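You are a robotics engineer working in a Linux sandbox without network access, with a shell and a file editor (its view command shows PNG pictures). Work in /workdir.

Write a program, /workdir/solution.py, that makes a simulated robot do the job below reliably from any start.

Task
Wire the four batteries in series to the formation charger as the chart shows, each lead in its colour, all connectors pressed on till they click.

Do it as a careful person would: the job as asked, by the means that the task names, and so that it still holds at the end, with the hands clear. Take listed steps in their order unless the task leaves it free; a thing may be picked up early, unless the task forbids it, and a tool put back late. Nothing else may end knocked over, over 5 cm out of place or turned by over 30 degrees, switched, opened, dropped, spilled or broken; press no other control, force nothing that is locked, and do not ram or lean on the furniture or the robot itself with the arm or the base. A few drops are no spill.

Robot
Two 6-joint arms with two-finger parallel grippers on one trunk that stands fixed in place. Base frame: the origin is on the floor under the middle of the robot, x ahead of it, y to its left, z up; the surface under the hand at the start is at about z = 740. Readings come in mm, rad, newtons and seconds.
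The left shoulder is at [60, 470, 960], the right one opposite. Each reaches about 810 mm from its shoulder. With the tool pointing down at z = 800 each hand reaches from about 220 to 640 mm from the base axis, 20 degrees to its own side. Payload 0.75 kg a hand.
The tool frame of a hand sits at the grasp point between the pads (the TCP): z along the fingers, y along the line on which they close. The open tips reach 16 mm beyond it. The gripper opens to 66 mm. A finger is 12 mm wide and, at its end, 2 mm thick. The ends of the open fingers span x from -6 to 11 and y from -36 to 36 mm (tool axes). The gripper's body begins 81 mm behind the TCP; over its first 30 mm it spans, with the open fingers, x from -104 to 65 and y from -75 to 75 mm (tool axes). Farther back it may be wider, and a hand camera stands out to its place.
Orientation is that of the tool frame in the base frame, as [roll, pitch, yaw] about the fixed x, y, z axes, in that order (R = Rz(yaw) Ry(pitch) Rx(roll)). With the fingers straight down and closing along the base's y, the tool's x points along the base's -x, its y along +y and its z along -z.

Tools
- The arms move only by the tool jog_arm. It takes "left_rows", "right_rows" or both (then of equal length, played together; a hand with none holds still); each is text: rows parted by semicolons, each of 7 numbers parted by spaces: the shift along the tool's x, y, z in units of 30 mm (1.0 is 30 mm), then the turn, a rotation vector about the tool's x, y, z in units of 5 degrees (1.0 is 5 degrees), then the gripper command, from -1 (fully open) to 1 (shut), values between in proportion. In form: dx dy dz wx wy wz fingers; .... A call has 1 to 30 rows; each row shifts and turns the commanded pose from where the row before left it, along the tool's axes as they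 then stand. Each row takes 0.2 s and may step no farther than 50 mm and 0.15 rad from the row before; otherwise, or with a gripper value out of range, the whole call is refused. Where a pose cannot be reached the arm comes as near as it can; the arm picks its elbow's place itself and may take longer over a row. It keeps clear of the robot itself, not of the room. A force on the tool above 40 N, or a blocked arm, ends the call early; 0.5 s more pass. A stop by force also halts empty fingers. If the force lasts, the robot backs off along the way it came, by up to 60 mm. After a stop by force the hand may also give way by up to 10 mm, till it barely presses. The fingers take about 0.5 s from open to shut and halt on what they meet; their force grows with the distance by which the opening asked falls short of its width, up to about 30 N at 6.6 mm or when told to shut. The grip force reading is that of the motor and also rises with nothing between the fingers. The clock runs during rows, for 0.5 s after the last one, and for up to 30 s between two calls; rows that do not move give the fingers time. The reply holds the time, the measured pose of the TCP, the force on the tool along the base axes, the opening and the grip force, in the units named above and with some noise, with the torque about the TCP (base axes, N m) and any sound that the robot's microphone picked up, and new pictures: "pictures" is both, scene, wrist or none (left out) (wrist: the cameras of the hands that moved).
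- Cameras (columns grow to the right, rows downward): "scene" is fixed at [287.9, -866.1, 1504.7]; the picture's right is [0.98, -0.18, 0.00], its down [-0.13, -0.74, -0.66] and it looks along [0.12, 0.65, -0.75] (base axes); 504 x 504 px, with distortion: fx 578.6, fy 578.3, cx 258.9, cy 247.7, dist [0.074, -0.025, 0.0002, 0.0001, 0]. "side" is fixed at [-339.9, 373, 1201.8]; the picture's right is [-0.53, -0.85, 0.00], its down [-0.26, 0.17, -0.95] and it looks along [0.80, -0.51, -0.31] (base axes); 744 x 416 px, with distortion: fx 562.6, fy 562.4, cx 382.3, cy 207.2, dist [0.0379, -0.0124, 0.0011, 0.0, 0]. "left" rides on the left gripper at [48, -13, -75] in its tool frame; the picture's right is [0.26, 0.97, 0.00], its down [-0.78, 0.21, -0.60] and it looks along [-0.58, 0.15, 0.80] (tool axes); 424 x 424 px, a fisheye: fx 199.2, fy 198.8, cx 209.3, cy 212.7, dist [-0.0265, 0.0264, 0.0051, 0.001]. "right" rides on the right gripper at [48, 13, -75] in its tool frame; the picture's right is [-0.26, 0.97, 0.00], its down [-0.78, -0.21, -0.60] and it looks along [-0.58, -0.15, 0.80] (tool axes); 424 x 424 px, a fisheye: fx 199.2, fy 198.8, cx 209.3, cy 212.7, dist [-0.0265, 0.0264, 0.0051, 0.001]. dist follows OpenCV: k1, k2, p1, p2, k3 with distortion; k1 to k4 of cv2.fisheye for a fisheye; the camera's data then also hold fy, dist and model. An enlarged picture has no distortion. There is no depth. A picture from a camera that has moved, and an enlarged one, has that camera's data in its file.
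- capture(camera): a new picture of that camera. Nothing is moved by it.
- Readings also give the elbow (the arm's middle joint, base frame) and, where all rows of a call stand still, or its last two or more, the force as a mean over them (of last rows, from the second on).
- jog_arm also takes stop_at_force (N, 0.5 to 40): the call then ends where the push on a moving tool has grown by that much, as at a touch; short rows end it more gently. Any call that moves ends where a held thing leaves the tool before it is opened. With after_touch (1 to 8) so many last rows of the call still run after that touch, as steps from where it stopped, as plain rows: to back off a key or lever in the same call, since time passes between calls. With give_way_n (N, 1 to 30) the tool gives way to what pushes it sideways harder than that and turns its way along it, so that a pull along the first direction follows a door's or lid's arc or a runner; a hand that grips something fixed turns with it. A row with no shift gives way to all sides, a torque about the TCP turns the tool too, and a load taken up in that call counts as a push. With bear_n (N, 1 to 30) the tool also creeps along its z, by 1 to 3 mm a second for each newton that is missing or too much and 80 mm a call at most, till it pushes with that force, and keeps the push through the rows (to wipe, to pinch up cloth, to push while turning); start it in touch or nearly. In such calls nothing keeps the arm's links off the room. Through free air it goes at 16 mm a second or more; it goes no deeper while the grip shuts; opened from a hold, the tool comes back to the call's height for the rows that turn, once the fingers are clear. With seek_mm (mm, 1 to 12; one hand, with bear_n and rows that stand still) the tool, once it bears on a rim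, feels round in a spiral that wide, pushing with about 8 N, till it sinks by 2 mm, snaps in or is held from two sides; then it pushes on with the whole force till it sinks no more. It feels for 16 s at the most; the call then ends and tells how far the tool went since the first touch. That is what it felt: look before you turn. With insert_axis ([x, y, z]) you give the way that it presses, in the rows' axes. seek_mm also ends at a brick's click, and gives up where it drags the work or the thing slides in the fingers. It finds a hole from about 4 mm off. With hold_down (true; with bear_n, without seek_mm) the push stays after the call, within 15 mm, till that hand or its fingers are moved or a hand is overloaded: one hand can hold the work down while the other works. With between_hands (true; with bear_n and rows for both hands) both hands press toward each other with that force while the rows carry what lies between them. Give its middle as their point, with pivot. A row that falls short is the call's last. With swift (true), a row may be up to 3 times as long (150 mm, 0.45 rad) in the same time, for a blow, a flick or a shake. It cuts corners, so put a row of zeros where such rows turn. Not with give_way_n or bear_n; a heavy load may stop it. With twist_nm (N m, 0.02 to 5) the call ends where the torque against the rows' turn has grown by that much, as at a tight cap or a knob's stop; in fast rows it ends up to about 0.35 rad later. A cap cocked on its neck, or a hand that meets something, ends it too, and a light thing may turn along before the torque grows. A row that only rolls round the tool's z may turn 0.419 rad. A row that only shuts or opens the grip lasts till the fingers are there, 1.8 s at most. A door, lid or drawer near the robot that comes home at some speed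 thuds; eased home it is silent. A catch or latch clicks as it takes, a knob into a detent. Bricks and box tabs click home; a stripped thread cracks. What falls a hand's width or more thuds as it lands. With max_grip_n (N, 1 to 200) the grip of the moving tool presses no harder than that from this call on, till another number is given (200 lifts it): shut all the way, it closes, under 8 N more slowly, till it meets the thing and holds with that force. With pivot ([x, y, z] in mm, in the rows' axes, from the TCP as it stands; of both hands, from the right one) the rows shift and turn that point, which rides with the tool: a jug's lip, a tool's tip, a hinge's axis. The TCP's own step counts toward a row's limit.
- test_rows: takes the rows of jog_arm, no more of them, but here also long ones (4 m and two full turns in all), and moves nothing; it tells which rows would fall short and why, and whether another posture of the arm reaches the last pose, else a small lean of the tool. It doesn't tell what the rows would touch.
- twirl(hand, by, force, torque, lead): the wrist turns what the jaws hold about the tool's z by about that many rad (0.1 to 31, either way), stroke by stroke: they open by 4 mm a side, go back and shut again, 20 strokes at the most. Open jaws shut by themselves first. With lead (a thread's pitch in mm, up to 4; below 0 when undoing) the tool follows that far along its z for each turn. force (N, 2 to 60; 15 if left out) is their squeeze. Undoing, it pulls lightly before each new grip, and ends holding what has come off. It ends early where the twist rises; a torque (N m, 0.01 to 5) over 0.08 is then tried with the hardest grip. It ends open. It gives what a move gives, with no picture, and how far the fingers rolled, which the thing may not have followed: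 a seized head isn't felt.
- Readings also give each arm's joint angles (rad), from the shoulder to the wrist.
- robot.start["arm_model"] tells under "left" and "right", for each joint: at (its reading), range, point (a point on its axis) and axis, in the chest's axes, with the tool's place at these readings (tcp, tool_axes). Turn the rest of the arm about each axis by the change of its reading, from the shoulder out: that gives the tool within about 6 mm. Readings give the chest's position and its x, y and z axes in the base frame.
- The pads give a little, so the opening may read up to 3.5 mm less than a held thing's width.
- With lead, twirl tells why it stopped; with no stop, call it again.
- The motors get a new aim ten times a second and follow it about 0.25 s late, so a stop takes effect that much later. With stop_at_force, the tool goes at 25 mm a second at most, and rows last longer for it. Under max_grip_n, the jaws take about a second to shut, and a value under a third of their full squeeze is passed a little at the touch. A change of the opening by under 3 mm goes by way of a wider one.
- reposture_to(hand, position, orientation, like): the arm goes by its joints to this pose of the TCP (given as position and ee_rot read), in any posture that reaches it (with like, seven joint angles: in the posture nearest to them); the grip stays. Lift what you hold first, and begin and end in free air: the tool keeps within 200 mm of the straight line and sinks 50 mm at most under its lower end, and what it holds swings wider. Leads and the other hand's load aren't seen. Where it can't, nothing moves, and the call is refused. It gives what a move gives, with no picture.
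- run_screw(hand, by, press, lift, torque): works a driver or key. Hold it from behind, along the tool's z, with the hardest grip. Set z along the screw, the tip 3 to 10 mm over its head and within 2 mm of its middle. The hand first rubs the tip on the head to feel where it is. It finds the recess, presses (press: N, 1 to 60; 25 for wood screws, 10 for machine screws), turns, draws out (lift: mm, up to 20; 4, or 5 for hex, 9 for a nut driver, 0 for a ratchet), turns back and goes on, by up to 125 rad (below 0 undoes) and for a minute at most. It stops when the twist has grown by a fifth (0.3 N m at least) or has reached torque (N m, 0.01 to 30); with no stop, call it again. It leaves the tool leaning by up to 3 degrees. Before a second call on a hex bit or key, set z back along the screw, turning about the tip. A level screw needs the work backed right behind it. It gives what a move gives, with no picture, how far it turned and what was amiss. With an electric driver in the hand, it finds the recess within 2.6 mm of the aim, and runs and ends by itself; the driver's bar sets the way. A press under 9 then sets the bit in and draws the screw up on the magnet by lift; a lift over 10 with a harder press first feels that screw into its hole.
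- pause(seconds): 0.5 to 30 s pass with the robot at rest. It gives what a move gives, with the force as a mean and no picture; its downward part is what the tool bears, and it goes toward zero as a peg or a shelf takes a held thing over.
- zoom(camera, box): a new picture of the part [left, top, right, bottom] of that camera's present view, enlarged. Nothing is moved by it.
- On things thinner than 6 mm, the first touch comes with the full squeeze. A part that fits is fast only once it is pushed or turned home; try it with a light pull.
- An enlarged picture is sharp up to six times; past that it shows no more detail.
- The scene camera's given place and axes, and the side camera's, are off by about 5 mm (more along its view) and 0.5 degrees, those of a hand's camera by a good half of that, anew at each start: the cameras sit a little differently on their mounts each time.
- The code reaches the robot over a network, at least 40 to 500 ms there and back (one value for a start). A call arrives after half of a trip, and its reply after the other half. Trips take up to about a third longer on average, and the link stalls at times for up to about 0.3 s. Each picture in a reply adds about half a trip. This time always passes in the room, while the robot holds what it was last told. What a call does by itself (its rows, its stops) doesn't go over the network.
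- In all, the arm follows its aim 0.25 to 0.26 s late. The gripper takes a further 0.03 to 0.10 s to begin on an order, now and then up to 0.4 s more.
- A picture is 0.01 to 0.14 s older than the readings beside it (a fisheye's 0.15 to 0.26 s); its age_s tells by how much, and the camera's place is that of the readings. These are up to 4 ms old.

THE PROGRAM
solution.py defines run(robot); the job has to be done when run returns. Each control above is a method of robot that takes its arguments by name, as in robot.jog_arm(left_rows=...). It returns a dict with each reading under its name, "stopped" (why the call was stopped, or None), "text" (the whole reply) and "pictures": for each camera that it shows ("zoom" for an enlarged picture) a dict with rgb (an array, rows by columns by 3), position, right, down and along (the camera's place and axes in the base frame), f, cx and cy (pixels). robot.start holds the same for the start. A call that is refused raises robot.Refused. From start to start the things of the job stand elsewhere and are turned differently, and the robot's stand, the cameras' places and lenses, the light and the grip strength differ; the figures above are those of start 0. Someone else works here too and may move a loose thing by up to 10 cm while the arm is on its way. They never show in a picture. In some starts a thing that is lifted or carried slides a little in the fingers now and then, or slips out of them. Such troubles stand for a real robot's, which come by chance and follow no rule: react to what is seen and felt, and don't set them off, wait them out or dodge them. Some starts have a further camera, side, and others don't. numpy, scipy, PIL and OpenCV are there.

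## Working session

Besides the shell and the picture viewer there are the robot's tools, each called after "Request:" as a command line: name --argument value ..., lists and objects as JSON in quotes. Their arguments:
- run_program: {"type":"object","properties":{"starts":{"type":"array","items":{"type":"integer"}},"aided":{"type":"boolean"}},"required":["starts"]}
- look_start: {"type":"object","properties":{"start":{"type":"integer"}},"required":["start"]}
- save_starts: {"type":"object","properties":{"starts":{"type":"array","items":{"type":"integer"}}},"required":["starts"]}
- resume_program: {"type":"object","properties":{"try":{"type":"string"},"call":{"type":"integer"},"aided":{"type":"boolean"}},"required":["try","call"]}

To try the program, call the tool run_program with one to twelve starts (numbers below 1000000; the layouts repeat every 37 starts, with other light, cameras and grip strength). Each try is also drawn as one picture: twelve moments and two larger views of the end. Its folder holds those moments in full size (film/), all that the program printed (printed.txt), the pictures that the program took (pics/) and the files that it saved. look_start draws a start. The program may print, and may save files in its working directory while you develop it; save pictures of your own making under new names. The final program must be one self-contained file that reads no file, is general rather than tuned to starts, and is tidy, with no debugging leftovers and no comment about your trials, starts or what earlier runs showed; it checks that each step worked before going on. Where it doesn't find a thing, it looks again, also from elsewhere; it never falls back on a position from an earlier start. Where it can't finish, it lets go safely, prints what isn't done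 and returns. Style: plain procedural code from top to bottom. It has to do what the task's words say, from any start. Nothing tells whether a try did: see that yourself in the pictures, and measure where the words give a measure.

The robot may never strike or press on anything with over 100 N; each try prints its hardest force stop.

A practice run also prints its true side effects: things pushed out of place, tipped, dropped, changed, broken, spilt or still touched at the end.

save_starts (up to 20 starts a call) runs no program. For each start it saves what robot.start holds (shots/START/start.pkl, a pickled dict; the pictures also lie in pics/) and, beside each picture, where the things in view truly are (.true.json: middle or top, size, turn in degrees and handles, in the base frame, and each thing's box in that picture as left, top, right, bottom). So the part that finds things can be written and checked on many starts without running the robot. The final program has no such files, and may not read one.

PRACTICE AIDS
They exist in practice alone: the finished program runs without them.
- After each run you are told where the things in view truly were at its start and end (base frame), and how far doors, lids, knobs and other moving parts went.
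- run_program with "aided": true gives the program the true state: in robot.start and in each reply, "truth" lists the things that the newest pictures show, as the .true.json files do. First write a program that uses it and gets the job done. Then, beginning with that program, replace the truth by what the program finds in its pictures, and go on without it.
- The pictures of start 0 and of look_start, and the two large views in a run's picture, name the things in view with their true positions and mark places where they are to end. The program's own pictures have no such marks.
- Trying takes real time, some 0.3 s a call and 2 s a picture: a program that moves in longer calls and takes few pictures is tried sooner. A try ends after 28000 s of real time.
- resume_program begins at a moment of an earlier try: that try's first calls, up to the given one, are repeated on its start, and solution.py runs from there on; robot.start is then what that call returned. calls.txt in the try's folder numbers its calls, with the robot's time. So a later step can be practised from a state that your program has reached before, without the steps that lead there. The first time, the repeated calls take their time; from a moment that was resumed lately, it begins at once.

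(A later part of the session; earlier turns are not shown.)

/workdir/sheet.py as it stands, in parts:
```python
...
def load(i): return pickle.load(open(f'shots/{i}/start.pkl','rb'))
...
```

View /workdir/view/scene0.png

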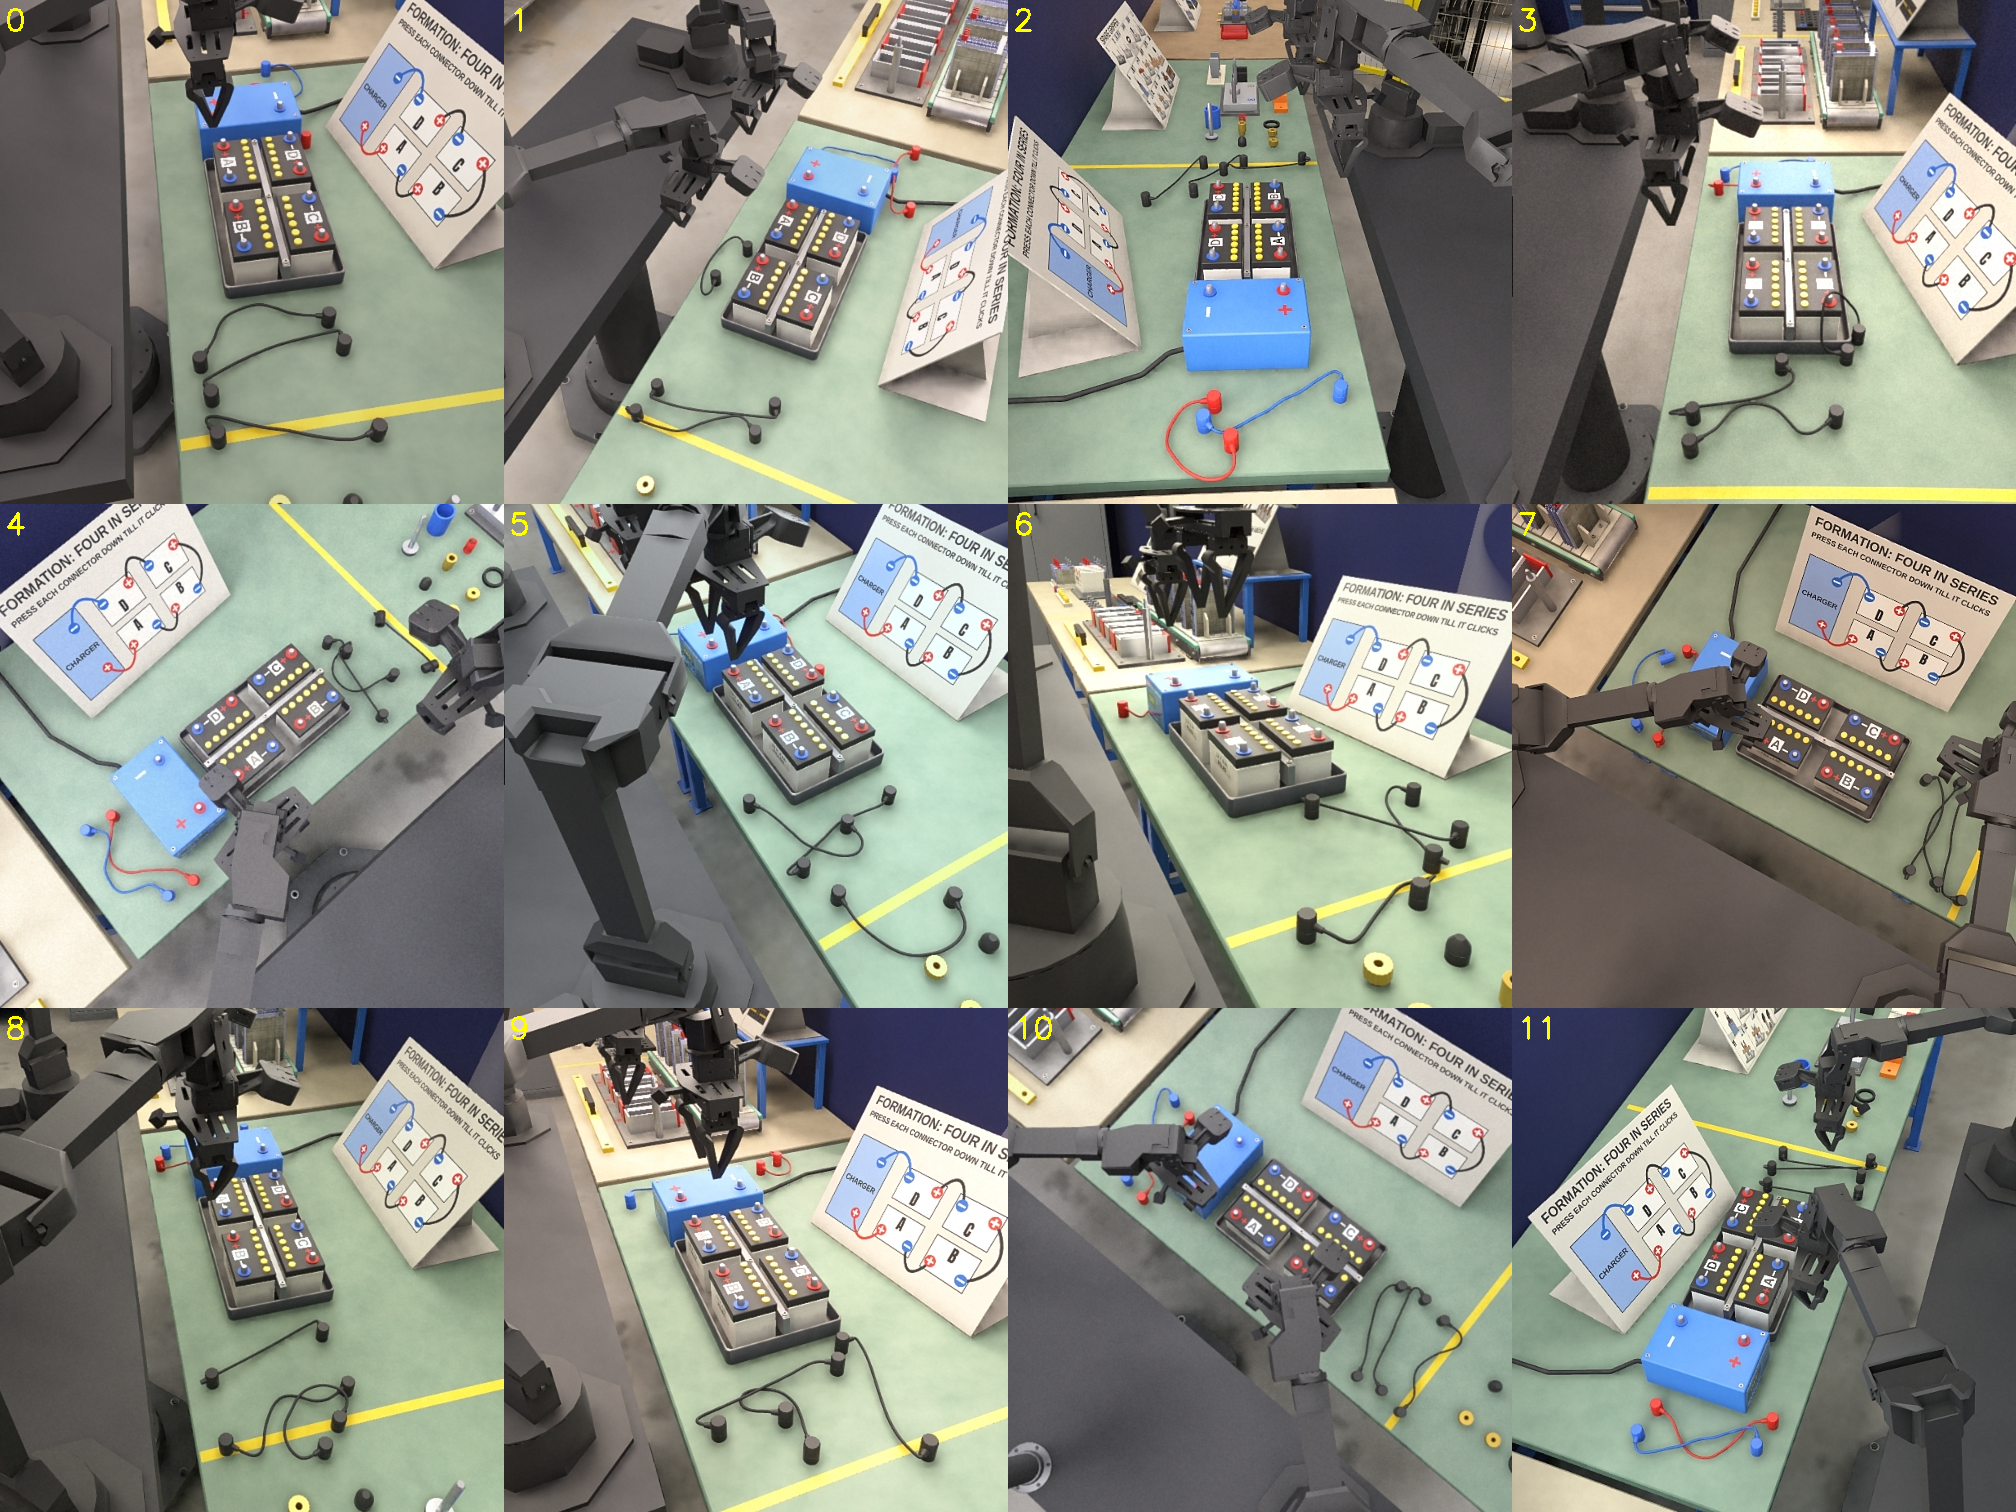

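View /workdir/view/scene12.png

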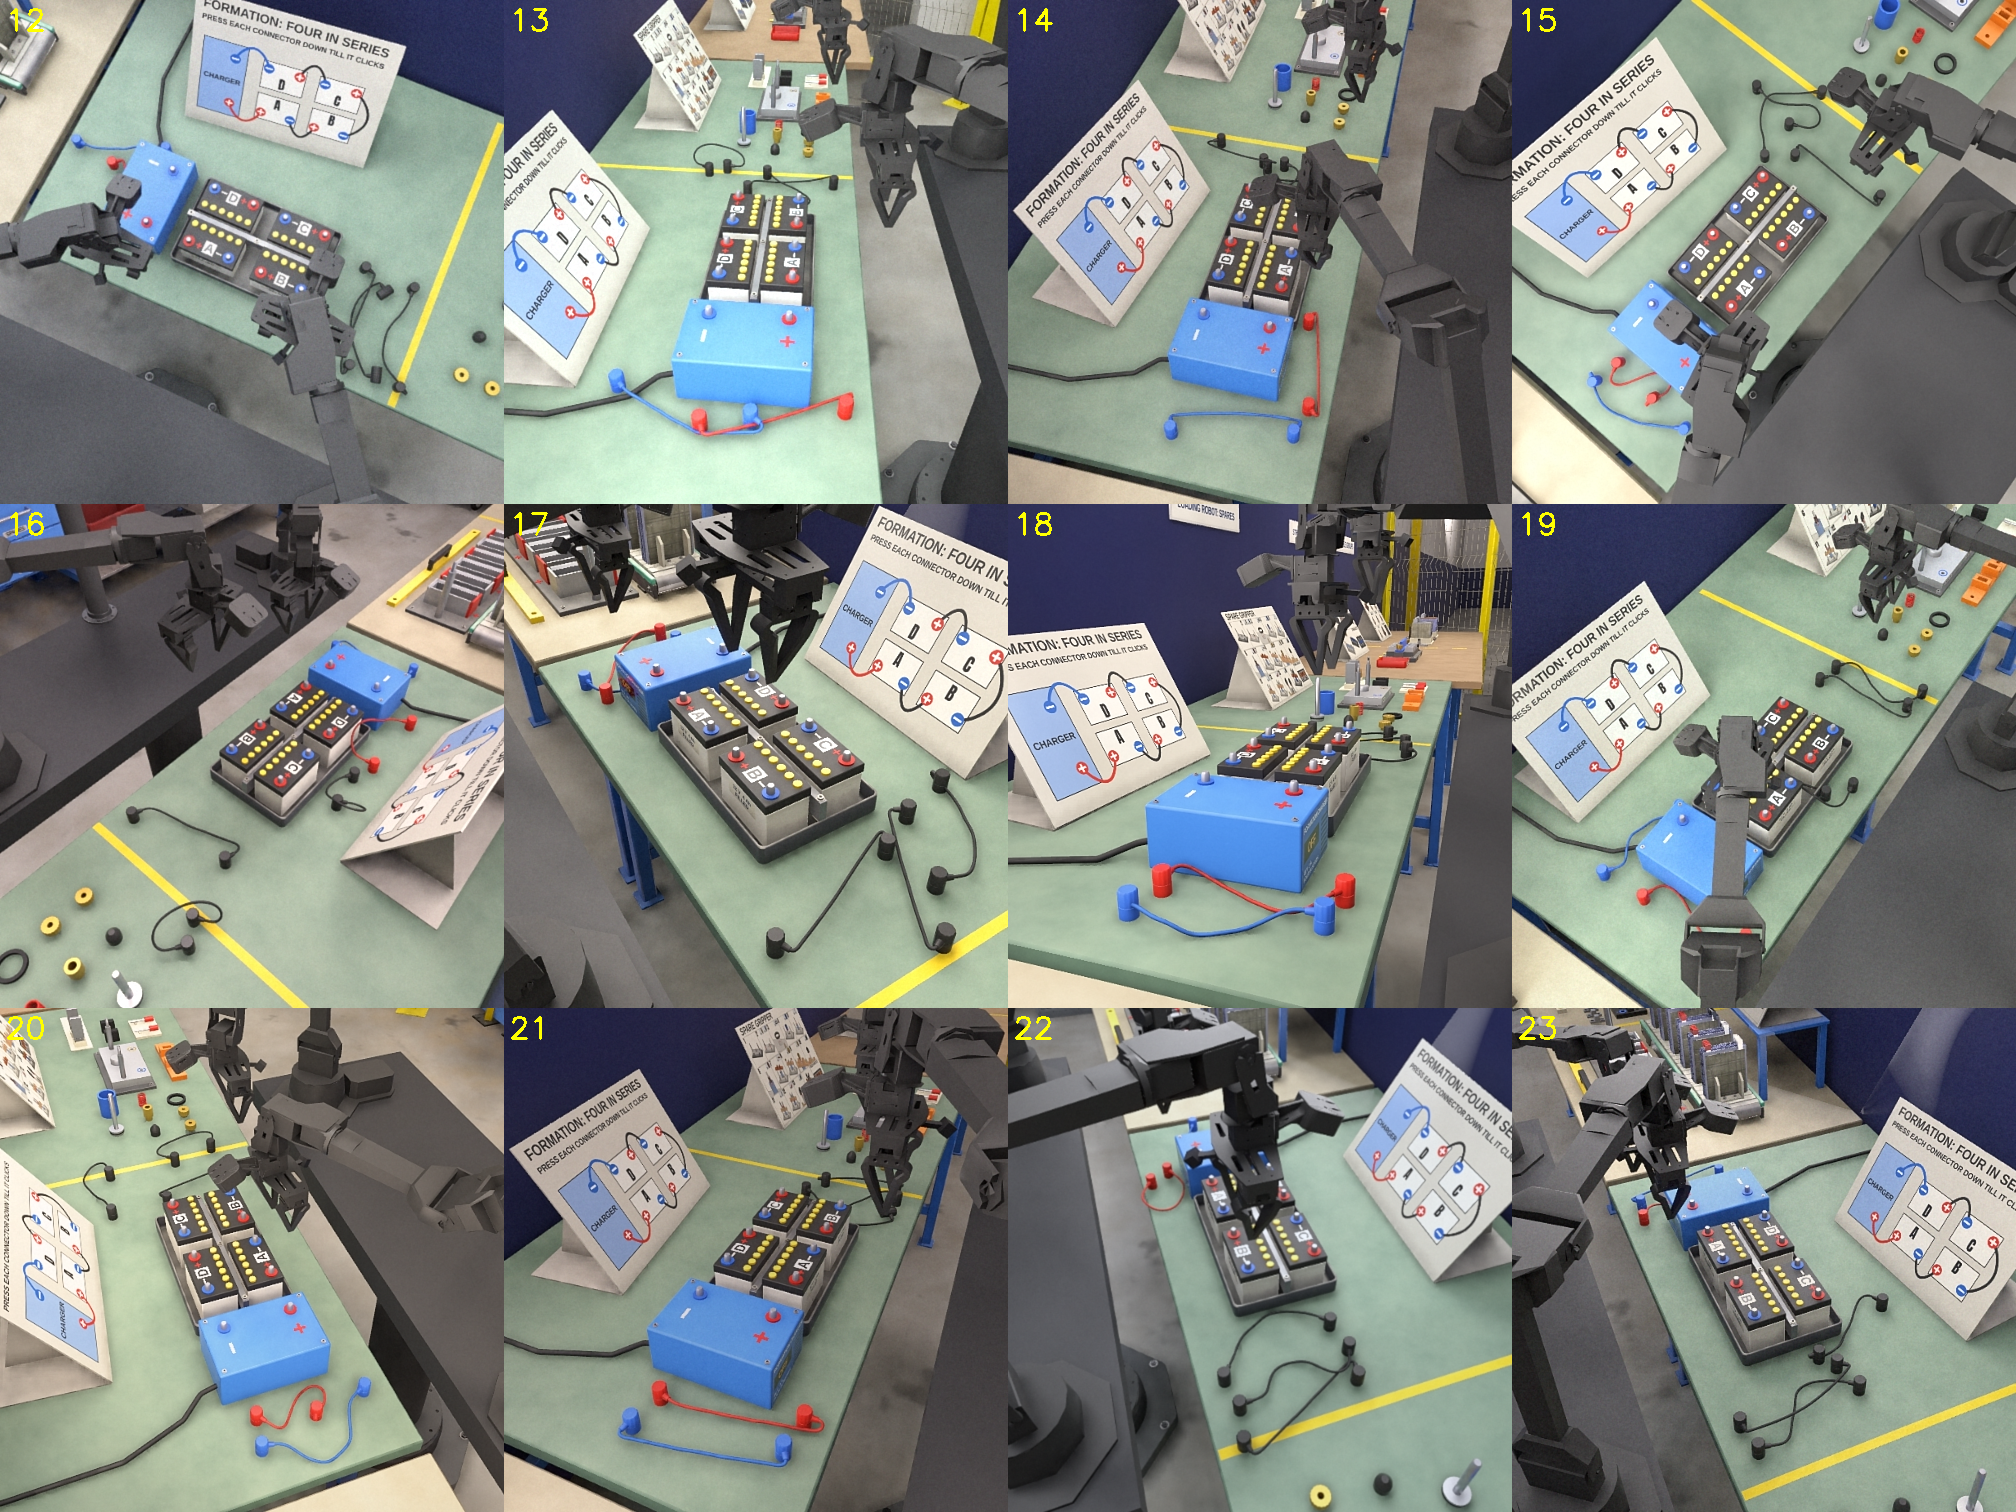

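View /workdir/view/scene24.png

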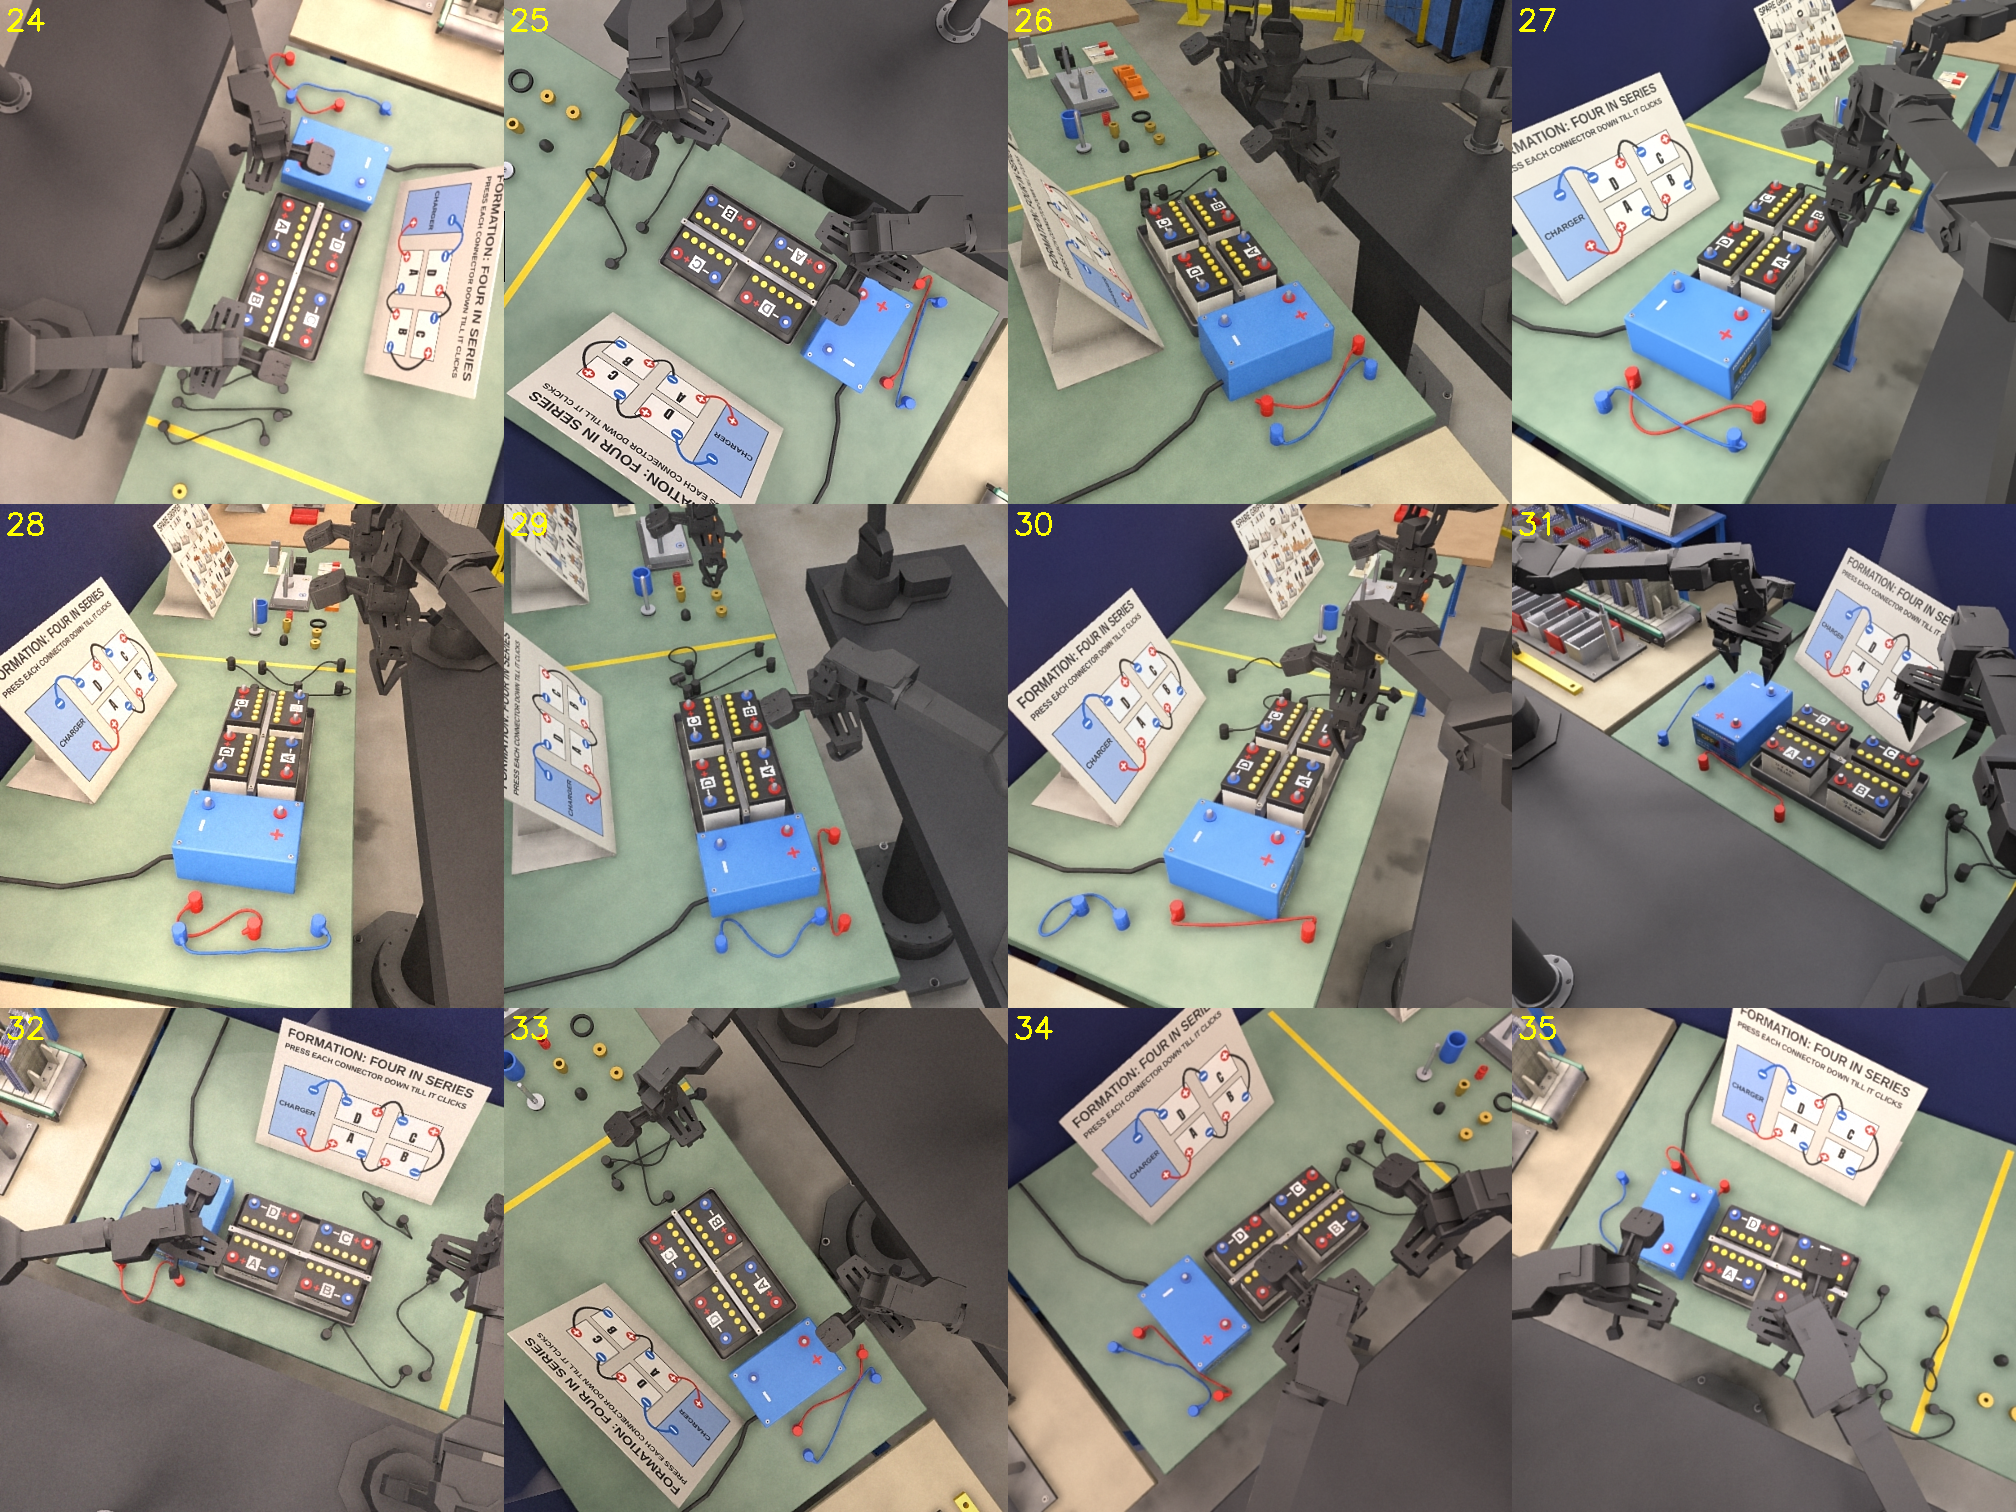

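```bash
cd /workdir; cat > tr.py <<'E'
import json,glob,numpy as np
def truth(i):
    best=[]
    seen=set()
    for f in sorted(glob.glob(f'shots/{i}/pics/*.true.json')):
        for t in json.load(open(f))['things']:
            k=(t['name'],tuple(t['centre']))
            if k not in seen: seen.add(k); best.append(t)
    return best
if __name__=='__main__':
  names=set()
  for i in range(40):
    T=truth(i)
    s=f'{i}: '
    for t in T:
        names.add(t['name'])
        if 'connector' in t['name']: s+=f"{t['name'][:3]}({t['centre'][0]:.0f},{t['centre'][1]:.0f}" + (f",z{t['centre'][2]:.0f},t{t['tilt']}" if t['tilt'] or abs(t['centre'][2]-756)>1 else '')+") "
        if 'chart' in t['name']: s+=f"chart({t['centre'][0]:.0f},{t['centre'][1]:.0f},{t['yaw']:.0f})"
    print(s)
  print(names)
E
python3 tr.py
```

```text
0: red(438,232) red(540,55) bla(274,-423) bla(479,-379) bla(284,-479) bla(489,-431) bla(499,-565) bla(286,-539) blu(467,180) blu(505,326) chart(732,-81,-78)
1: red(598,467) red(635,279) bla(350,34) bla(321,-62) bla(332,-327) bla(540,-279) bla(322,-385) bla(529,-341) blu(387,361) blu(569,371,z757,t2) 
2: red(476,234) red(449,298) bla(557,-378) bla(435,-522) bla(667,-341) bla(542,-520) bla(277,-532) bla(487,-483) blu(283,222) blu(489,266) 
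3: red(324,316) red(529,361) bla(331,-278) bla(461,-190) bla(334,-328) bla(538,-283) bla(567,-171) bla(590,-129) blu(335,371) blu(541,416) 
4: red(374,267) red(579,311) bla(427,-334) bla(578,-280) bla(532,-296) bla(376,-251) bla(390,-410,z751,t90) bla(544,-411,z751,t90) blu(384,322) blu(588,366) 
5: red(606,6) bla(324,-374) bla(529,-329) bla(345,-439) bla(491,-526) bla(310,-223) bla(431,-342) blu(334,271) 
6: red(275,317) red(478,361) bla(595,-229) bla(514,-371) bla(583,-341) bla(438,-198) bla(456,-419) bla(314,-412) blu(495,347) blu(544,456) chart(741,36,-78)
7: red(325,215) red(528,263) bla(329,-371) bla(514,-322) bla(333,-429) bla(542,-386) bla(324,-484) bla(529,-440) blu(331,272) blu(494,296,z751,t90) 
8: red(263,325) red(472,360) bla(274,-272) bla(476,-231) bla(411,-423) bla(445,-390) bla(274,-383) bla(479,-339) blu(283,369) blu(490,417) 
9: red(607,210) red(660,235) bla(274,-474) bla(479,-429) bla(368,-487) bla(376,-551) bla(520,-603) bla(506,-392) blu(284,171) blu(488,216) 
10: red(324,217) red(529,261) bla(324,-373) bla(529,-329) bla(334,-429) bla(539,-384) bla(324,-483) bla(528,-440) blu(334,271) blu(539,315) 
11: red(374,217) red(579,261) bla(375,-374) bla(579,-328) bla(383,-428) bla(588,-383) bla(375,-485) bla(579,-439) blu(384,271) blu(589,316) 
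12: red(379,217) red(570,268) bla(375,-375) bla(579,-329) bla(379,-434,z751,t90) bla(547,-388,z751,t90) bla(375,-484) bla(579,-439) blu(649,176) blu(584,361) 
13: red(374,217) red(579,260) bla(549,-463) bla(530,-302) bla(384,-428) bla(589,-383) bla(696,-465) bla(653,-485) blu(509,245) blu(717,202) 
14: red(354,38) red(319,217) bla(362,-319) bla(501,-402) bla(334,-429) bla(538,-384) bla(552,-401) bla(672,-450) blu(334,273) blu(539,316) 
15: red(374,167) red(478,161) bla(273,-474) bla(479,-429) bla(537,-478) bla(651,-501) bla(527,-586) bla(531,-383) blu(285,171) blu(489,218) 
16: red(577,246) red(579,84) bla(561,34) bla(573,-47) bla(284,-329) bla(489,-285) bla(546,-434) bla(520,-397) blu(284,371) blu(489,416) chart(743,64,-90)
17: red(525,261) red(350,112) bla(323,-473) bla(529,-429) bla(492,-571) bla(598,-394) bla(546,-506) bla(683,-373) blu(334,172) blu(539,217) 
18: red(274,216) red(478,261) bla(274,-374) bla(479,-329) bla(283,-428) bla(488,-385) bla(328,-494) bla(502,-487) blu(284,273) blu(489,315) 
19: red(274,116) red(478,161) bla(277,-273) bla(313,-223) bla(284,-528) bla(489,-484) bla(274,-583) bla(478,-538) blu(574,166) blu(544,-28) 
20: red(380,286) red(478,260) bla(273,-374) bla(479,-329) bla(582,-463) bla(604,-330) bla(425,-463) bla(328,-487) blu(284,271) blu(489,316) 
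21: red(325,216) red(529,261) bla(341,-371,z751,t90) bla(518,-336,z751,t90) bla(334,-428) bla(538,-384) bla(345,-470,z757,t1) bla(511,-449) blu(334,271) blu(539,316) 
22: red(344,137) red(302,109) bla(324,-424) bla(528,-379) bla(334,-478) bla(538,-435) bla(324,-534) bla(528,-491) blu(536,199) blu(443,303) 
23: red(324,217) bla(325,-372) bla(525,-328,z757,t4) bla(334,-428) bla(539,-385) bla(506,-296) bla(675,-229) blu(334,272) blu(539,316) 
24: red(303,303) red(440,239) bla(323,-423) bla(529,-379) bla(334,-479) bla(538,-435) bla(324,-533) bla(528,-489) blu(334,221) blu(537,266) chart(745,-72,-82)
25: red(274,216) red(479,261) bla(274,-374) bla(479,-329) bla(575,-340) bla(425,-467) bla(274,-484) bla(478,-439) blu(283,272) blu(489,316) 
26: red(324,317) red(528,358) bla(323,-273) bla(528,-230) bla(514,-274) bla(472,-269) bla(325,-384) bla(529,-339) blu(335,373) blu(538,413) chart(727,-53,-90)
27: red(374,317) red(579,361) bla(373,-274) bla(579,-229) bla(607,-172) bla(482,-184) bla(374,-383) bla(578,-339) blu(383,372) blu(589,416) 
28: red(430,291) red(528,261) bla(325,-374) bla(530,-329) bla(426,-358) bla(612,-445) bla(324,-483) bla(528,-439) blu(334,271) blu(539,316,z757,t1) 
29: red(349,282) red(314,109) bla(323,-373) bla(529,-330) bla(339,-430) bla(545,-383,z751,t90) bla(508,-342) bla(512,-409) blu(387,261) blu(568,271) 
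30: red(323,317) red(529,361) bla(342,-264) bla(519,-224) bla(652,-67) bla(568,-245) bla(586,-397) bla(728,-272) blu(604,407) blu(679,411) 
31: red(273,-59) red(285,151) bla(274,-373) bla(479,-329) bla(412,-524) bla(364,-396) bla(457,-346) bla(498,-563) blu(287,272) blu(501,323,z751,t90) 
32: red(283,205) red(291,71) bla(587,-335) bla(607,-274,z757,t1) bla(284,-478) bla(489,-434) bla(292,-261) bla(281,-438) blu(337,211,z757,t1) blu(518,222) 
33: red(376,165) red(578,212) bla(514,-349) bla(441,-518) bla(384,-480) bla(589,-433) bla(374,-533) bla(579,-489) blu(383,221) blu(589,265) 
34: red(324,267) red(529,311) bla(324,-324) bla(528,-279) bla(334,-379) bla(539,-335) bla(324,-433) bla(528,-389) blu(335,322) blu(539,366) 
35: red(611,264) red(615,141) bla(324,-323) bla(529,-279) bla(328,-356) bla(340,-450) bla(421,-414) bla(528,-388) blu(335,321) blu(538,367) 
36: red(374,216) red(580,260) bla(373,-375) bla(579,-329) bla(384,-429) bla(589,-385) bla(374,-484) bla(579,-440) blu(453,337) blu(685,347) 
37: red(438,232) red(540,55) bla(274,-423) bla(479,-379) bla(284,-479) bla(489,-431) bla(499,-565) bla(286,-539) blu(467,180) blu(505,326) 
38: red(598,467) red(635,279) bla(350,34) bla(321,-62) bla(332,-327) bla(540,-279) bla(322,-385) bla(529,-341) blu(387,361) blu(570,371,z757,t2) 
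39: red(476,234) red(449,298) bla(557,-378) bla(435,-522) bla(667,-341) bla(542,-520) bla(277,-532) bla(487,-483) blu(283,222) blu(489,266) chart(754,-64,-75)
{'black connector', 'blue connector', 'red lead', 'red connector', 'black lead', 'wiring chart', 'knurled thumb nut', 'blue lead'}
```

```bash
cd /workdir; cat > solution.py <<'E'
import numpy as np, pickle
def run(robot):
    print(robot.start.get('truth'))
    print([m for m in dir(robot) if not m.startswith('_')])
    for cam,box in [('scene',[100,330,260,490]),('scene',[300,310,400,410]),('scene',[150,180,340,370]),('scene',[130,270,214,354]),('scene',[0,110,220,330]),('scene',[260,0,504,244]),('left',[0,100,424,424]),('left',[150,150,300,300])]:
        r=robot.zoom(camera=cam,box=box)
        p=r['pictures']['zoom']
        print(cam,box,{k:(v if k!='rgb' else v.shape) for k,v in p.items()})
    print(r['text'])
    print({k:v for k,v in r.items() if k!='pictures'})
E
```

```text
(no output)
```

Request:
run_program --starts '[18]' --aided true

```text
start 18: the program ran to its end; ended at 2 s after 8 calls; force stops 0; side effects: none; picture: runs/003_start18/film.png
truly, at the start (base frame, mm): red lead middle [382.0, 241.0, 749.0]; red connector middle [274.0, 216.0, 756.0], turned 62.0 degrees; red connector middle [478.0, 261.0, 756.0], turned -96.0 degrees; black lead middle [346.0, -329.0, 750.0]; black connector middle [274.0, -374.0, 756.0], turned 135.0 degrees; black connector middle [479.0, -329.0, 756.0], turned 170.0 degrees; black lead middle [399.0, -416.0, 755.0]; black connector middle [283.0, -428.0, 756.0], turned -71.0 degrees; black connector middle [488.0, -385.0, 756.0], turned -6.0 degrees; black lead middle [420.0, -480.0, 751.0]; black connector middle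 [328.0, -494.0, 756.0], turned -161.0 degrees; black connector middle [502.0, -487.0, 756.0], turned 13.0 degrees; blue lead middle [406.0, 312.0, 753.0]; blue connector middle [284.0, 273.0, 756.0], turned 9.0 degrees; blue connector middle [489.0, 315.0, 756.0], turned -34.0 degrees
truly, at the end (base frame, mm): red lead middle [382.0, 241.0, 749.0]; red connector middle [274.0, 216.0, 756.0], turned 62.0 degrees; red connector middle [478.0, 261.0, 756.0], turned -96.0 degrees; black lead middle [346.0, -329.0, 750.0]; black connector middle [274.0, -374.0, 756.0], turned 135.0 degrees; black connector middle [479.0, -329.0, 756.0], turned 170.0 degrees; black lead middle [399.0, -416.0, 755.0]; black connector middle [283.0, -428.0, 756.0], turned -71.0 degrees; black connector middle [488.0, -385.0, 756.0], turned -6.0 degrees; black lead middle [420.0, -480.0, 751.0]; black connector middle [328.0, -494.0, 756.0], turned -161.0 degrees; black connector middle [502.0, -487.0, 756.0], turned 13.0 degrees; blue lead middle [406.0, 312.0, 753.0]; blue connector middle [284.0, 273.0, 756.0], turned 9.0 degrees; blue connector middle [489.0, 315.0, 756.0], turned -34.0 degrees
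y of its own
{'stopped': None, 'text': '2.45 times; it has an f, cx and cy of its own', '2.45 times; it has an f, cx and cy of its own': '', 'truth': [{'name': 'red lead', 'centre': [382.0, 241.0, 749.0], 'corners': [[467.0, 220.0, 756.0], [476.0, 243.0, 760.0], [301.0, 257.0, 755.0], [283.0, 232.0, 760.0]], 'top_z': 761.0}, {'name': 'red connector', 'centre': [274.0, 216.0, 756.0], 'size': [22.0, 22.0, 33.0], 'yaw': 62.0, 'tilt': 0, 'foot_top_z': [740.0, 773.0]}, {'name': 'red connector', 'centre': [478.0, 261.0, 756.0], 'size': [22.0, 22.0, 33.0], 'yaw': -96.0, 'tilt': 0, 'foot_top_z': [740.0, 773.0]}, {'name': 'black lead', 'centre': [346.0, -329.0, 750.0], 'corners': [[262.0, -361.0, 760.0], [461.0, -326.0, 760.0], [461.0, -326.0, 760.0], [255.0, -339.0, 755.0]], 'top_z': 761.0}, {'name': 'black connector', 'centre': [274.0, -374.0, 756.0], 'size': [22.0, 22.0, 33.0], 'yaw': 135.0, 'tilt': 0, 'foot_top_z': [740.0, 773.0]}, {'name': 'black connector', 'centre': [479.0, -329.0, 756.0], 'size': [22.0, 22.0, 33.0], 'yaw': 170.0, 'tilt': 0, 'foot_top_z': [740.0, 773.0]}, {'name': 'black lead', 'centre': [399.0, -416.0, 755.0], 'corners': [[291.0, -450.0, 761.0], [508.0, -387.0, 758.0], [508.0, -387.0, 758.0], [289.0, -445.0, 760.0]], 'top_z': 761.0}, {'name': 'black connector', 'centre': [283.0, -428.0, 756.0], 'size': [22.0, 22.0, 33.0], 'yaw': -71.0, 'tilt': 0, 'foot_top_z': [740.0, 773.0]}, {'name': 'black connector', 'centre': [488.0, -385.0, 756.0], 'size': [22.0, 22.0, 33.0], 'yaw': -6.0, 'tilt': 0, 'foot_top_z': [740.0, 773.0]}, {'name': 'black lead', 'centre': [420.0, -480.0, 751.0], 'corners': [[310.0, -498.0, 758.0], [524.0, -481.0, 761.0], [524.0, -479.0, 756.0], [310.0, -498.0, 758.0]], 'top_z': 761.0}, {'name': 'black connector', 'centre': [328.0, -494.0, 756.0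], 'size': [22.0, 22.0, 33.0], 'yaw': -161.0, 'tilt': 0, 'foot_top_z': [740.0, 773.0]}, {'name': 'black connector', 'centre': [502.0, -487.0, 756.0], 'size': [22.0, 22.0, 33.0], 'yaw': 13.0, 'tilt': 0, 'foot_top_z': [740.0, 773.0]}, {'name': 'blue lead', 'centre': [406.0, 312.0, 753.0], 'corners': [[302.0, 275.0, 760.0], [505.0, 304.0, 758.0], [505.0, 304.0, 758.0], [302.0, 275.0, 760.0]], 'top_z': 762.0}, {'name': 'blue connector', 'centre': [284.0, 273.0, 756.0], 'size': [22.0, 22.0, 33.0], 'yaw': 9.0, 'tilt': 0, 'foot_top_z': [740.0, 773.0]}, {'name': 'blue connector', 'centre': [489.0, 315.0, 756.0], 'size': [22.0, 22.0, 33.0], 'yaw': -34.0, 'tilt': 0, 'foot_top_z': [740.0, 773.0]}]}
```

```bash
cd /workdir; ls -R runs | head -50; cat runs/003_start18/calls.txt; tail -n +2 runs/003_start18/printed.txt | cut -c1-400; cat > mont.py <<'E'
import sys
from PIL import Image, ImageDraw
def mont(files,out,cols=4,size=None,labels=None):
    ims=[Image.open(f).convert('RGB') if isinstance(f,str) else Image.fromarray(f) for f in files]
    if size: ims=[im.resize((size,int(size*im.height/im.width)),Image.LANCZOS) for im in ims]
    w=max(i.width for i in ims); h=max(i.height for i in ims)
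    rows=(len(ims)+cols-1)//cols
    M=Image.new('RGB',(w*min(cols,len(ims)),h*rows))
    for k,im in enumerate(ims):
        d=ImageDraw.Draw(im)
        lab=labels[k] if labels else (files[k].split('/')[-1] if isinstance(files[k],str) else str(k))
        d.rectangle([0,0,6*len(lab)+4,12],fill=(0,0,0)); d.text((2,0),lab,fill=(255,255,0))
        M.paste(im,((k%cols)*w,(k//cols)*h))
    M.save(out)
if __name__=='__main__':
    mont(sys.argv[4:],sys.argv[1],int(sys.argv[2]),int(sys.argv[3]) or None)
E
python3 mont.py view/a.png 4 0 runs/003_start18/pics/*zoom*.png
```

```text
runs:
003_start18

runs/003_start18:
calls.txt
film
film.png
pics
printed.txt
solution.py

runs/003_start18/film:
00_0s.png
01_0s.png
02_0s.png
03_0s.png
04_0s.png
05_0s.png
06_2s.png
07_2s.png
08_2s.png
09_2s.png
10_2s.png
11_2s.png

runs/003_start18/pics:
000_left.json
000_left.png
000_right.json
000_right.png
000_scene.json
000_scene.png
000_side.json
000_side.png
001_zoom.json
001_zoom.png
002_zoom.json
002_zoom.png
003_zoom.json
003_zoom.png
004_zoom.json
004_zoom.png
005_zoom.json
005_zoom.png
006_zoom.json
006_zoom.png
007_zoom.json
007_zoom.png
008_zoom.json
008_zoom.png
1 0.1 s zoom
2 0.4 s zoom
3 0.6 s zoom
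4 0.9 s zoom
5 1.1 s zoom
6 1.4 s zoom
7 1.6 s zoom
8 1.9 s zoom
['Refused', 'start']
scene [100, 330, 260, 490] {'position': array([ 157.8,  776.3, 1084.4]), 'right': array([-0.9425, -0.3342,  0.    ]), 'down': array([-0.0945,  0.2666, -0.9592]), 'along': array([ 0.3205, -0.904 , -0.2829]), 'f': 1839.4, 'cx': 500.5, 'cy': -257.8, 'age_s': 0.054, 'rgb': (504, 504, 3)}
scene [300, 310, 400, 410] {'position': array([ 157.8,  776.3, 1084.4]), 'right': array([-0.9425, -0.3342,  0.    ]), 'down': array([-0.0945,  0.2666, -0.9592]), 'along': array([ 0.3205, -0.904 , -0.2829]), 'f': 2935.1, 'cx': -206.7, 'cy': -313.6, 'age_s': 0.094, 'rgb': (504, 504, 3)}
scene [150, 180, 340, 370] {'position': array([ 157.8,  776.3, 1084.4]), 'right': array([-0.9425, -0.3342,  0.    ]), 'down': array([-0.0945,  0.2666, -0.9592]), 'along': array([ 0.3205, -0.904 , -0.2829]), 'f': 1540.7, 'cx': 288.6, 'cy': 179.8, 'age_s': 0.068, 'rgb': (504, 504, 3)}
scene [130, 270, 214, 354] {'position': array([ 157.8,  776.3, 1084.4]), 'right': array([-0.9425, -0.3342,  0.    ]), 'down': array([-0.0945,  0.2666, -0.9592]), 'along': array([ 0.3205, -0.904 , -0.2829]), 'f': 3489.0, 'cx': 772.8, 'cy': -133.9, 'age_s': 0.052, 'rgb': (504, 504, 3)}
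scene [0, 110, 220, 330] {'position': array([ 157.8,  776.3, 1084.4]), 'right': array([-0.9425, -0.3342,  0.    ]), 'down': array([-0.0945,  0.2666, -0.9592]), 'along': array([ 0.3205, -0.904 , -0.2829]), 'f': 1331.9, 'cx': 589.7, 'cy': 315.1, 'age_s': 0.102, 'rgb': (504, 504, 3)}
scene [260, 0, 504, 244] {'position': array([ 157.8,  776.3, 1084.4]), 'right': array([-0.9425, -0.3342,  0.    ]), 'down': array([-0.0945,  0.2666, -0.9592]), 'along': array([ 0.3205, -0.904 , -0.2829]), 'f': 1211.8, 'cx': -2.3, 'cy': 511.6, 'age_s': 0.076, 'rgb': (504, 504, 3)}
left [0, 100, 424, 424] {'position': array([ 303.2,   11.7, 1060.2]), 'right': array([-0.2486,  0.9685,  0.0158]), 'down': array([0.7817, 0.1909, 0.5937]), 'along': array([ 0.572 ,  0.1599, -0.8045]), 'f': 98.8, 'cx': 211.8, 'cy': 211.8, 'age_s': 0.189, 'rgb': (424, 424, 3)}
left [150, 150, 300, 300] {'position': array([ 303.2,   11.7, 1060.2]), 'right': array([-0.2486,  0.9685,  0.0159]), 'down': array([0.7817, 0.1909, 0.5937]), 'along': array([ 0.572 ,  0.16  , -0.8045]), 'f': 488.7, 'cx': 162.9, 'cy': 173.1, 'age_s': 0.173, 'rgb': (424, 424, 3)}
2.45 times; it has an f, cx and cy of its own
{'stopped': None, 'text': '2.45 times; it has an f, cx and cy of its own', '2.45 times; it has an f, cx and cy of its own': '', 'truth': [{'name': 'red lead', 'centre': [382.0, 241.0, 749.0], 'corners': [[467.0, 220.0, 756.0], [476.0, 243.0, 760.0], [301.0, 257.0, 755.0], [283.0, 232.0, 760.0]], 'top_z': 761.0}, {'name': 'red connector', 'centre': [274.0, 216.0, 756.0], 'size': [22.0, 22.0, 33.0],
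```

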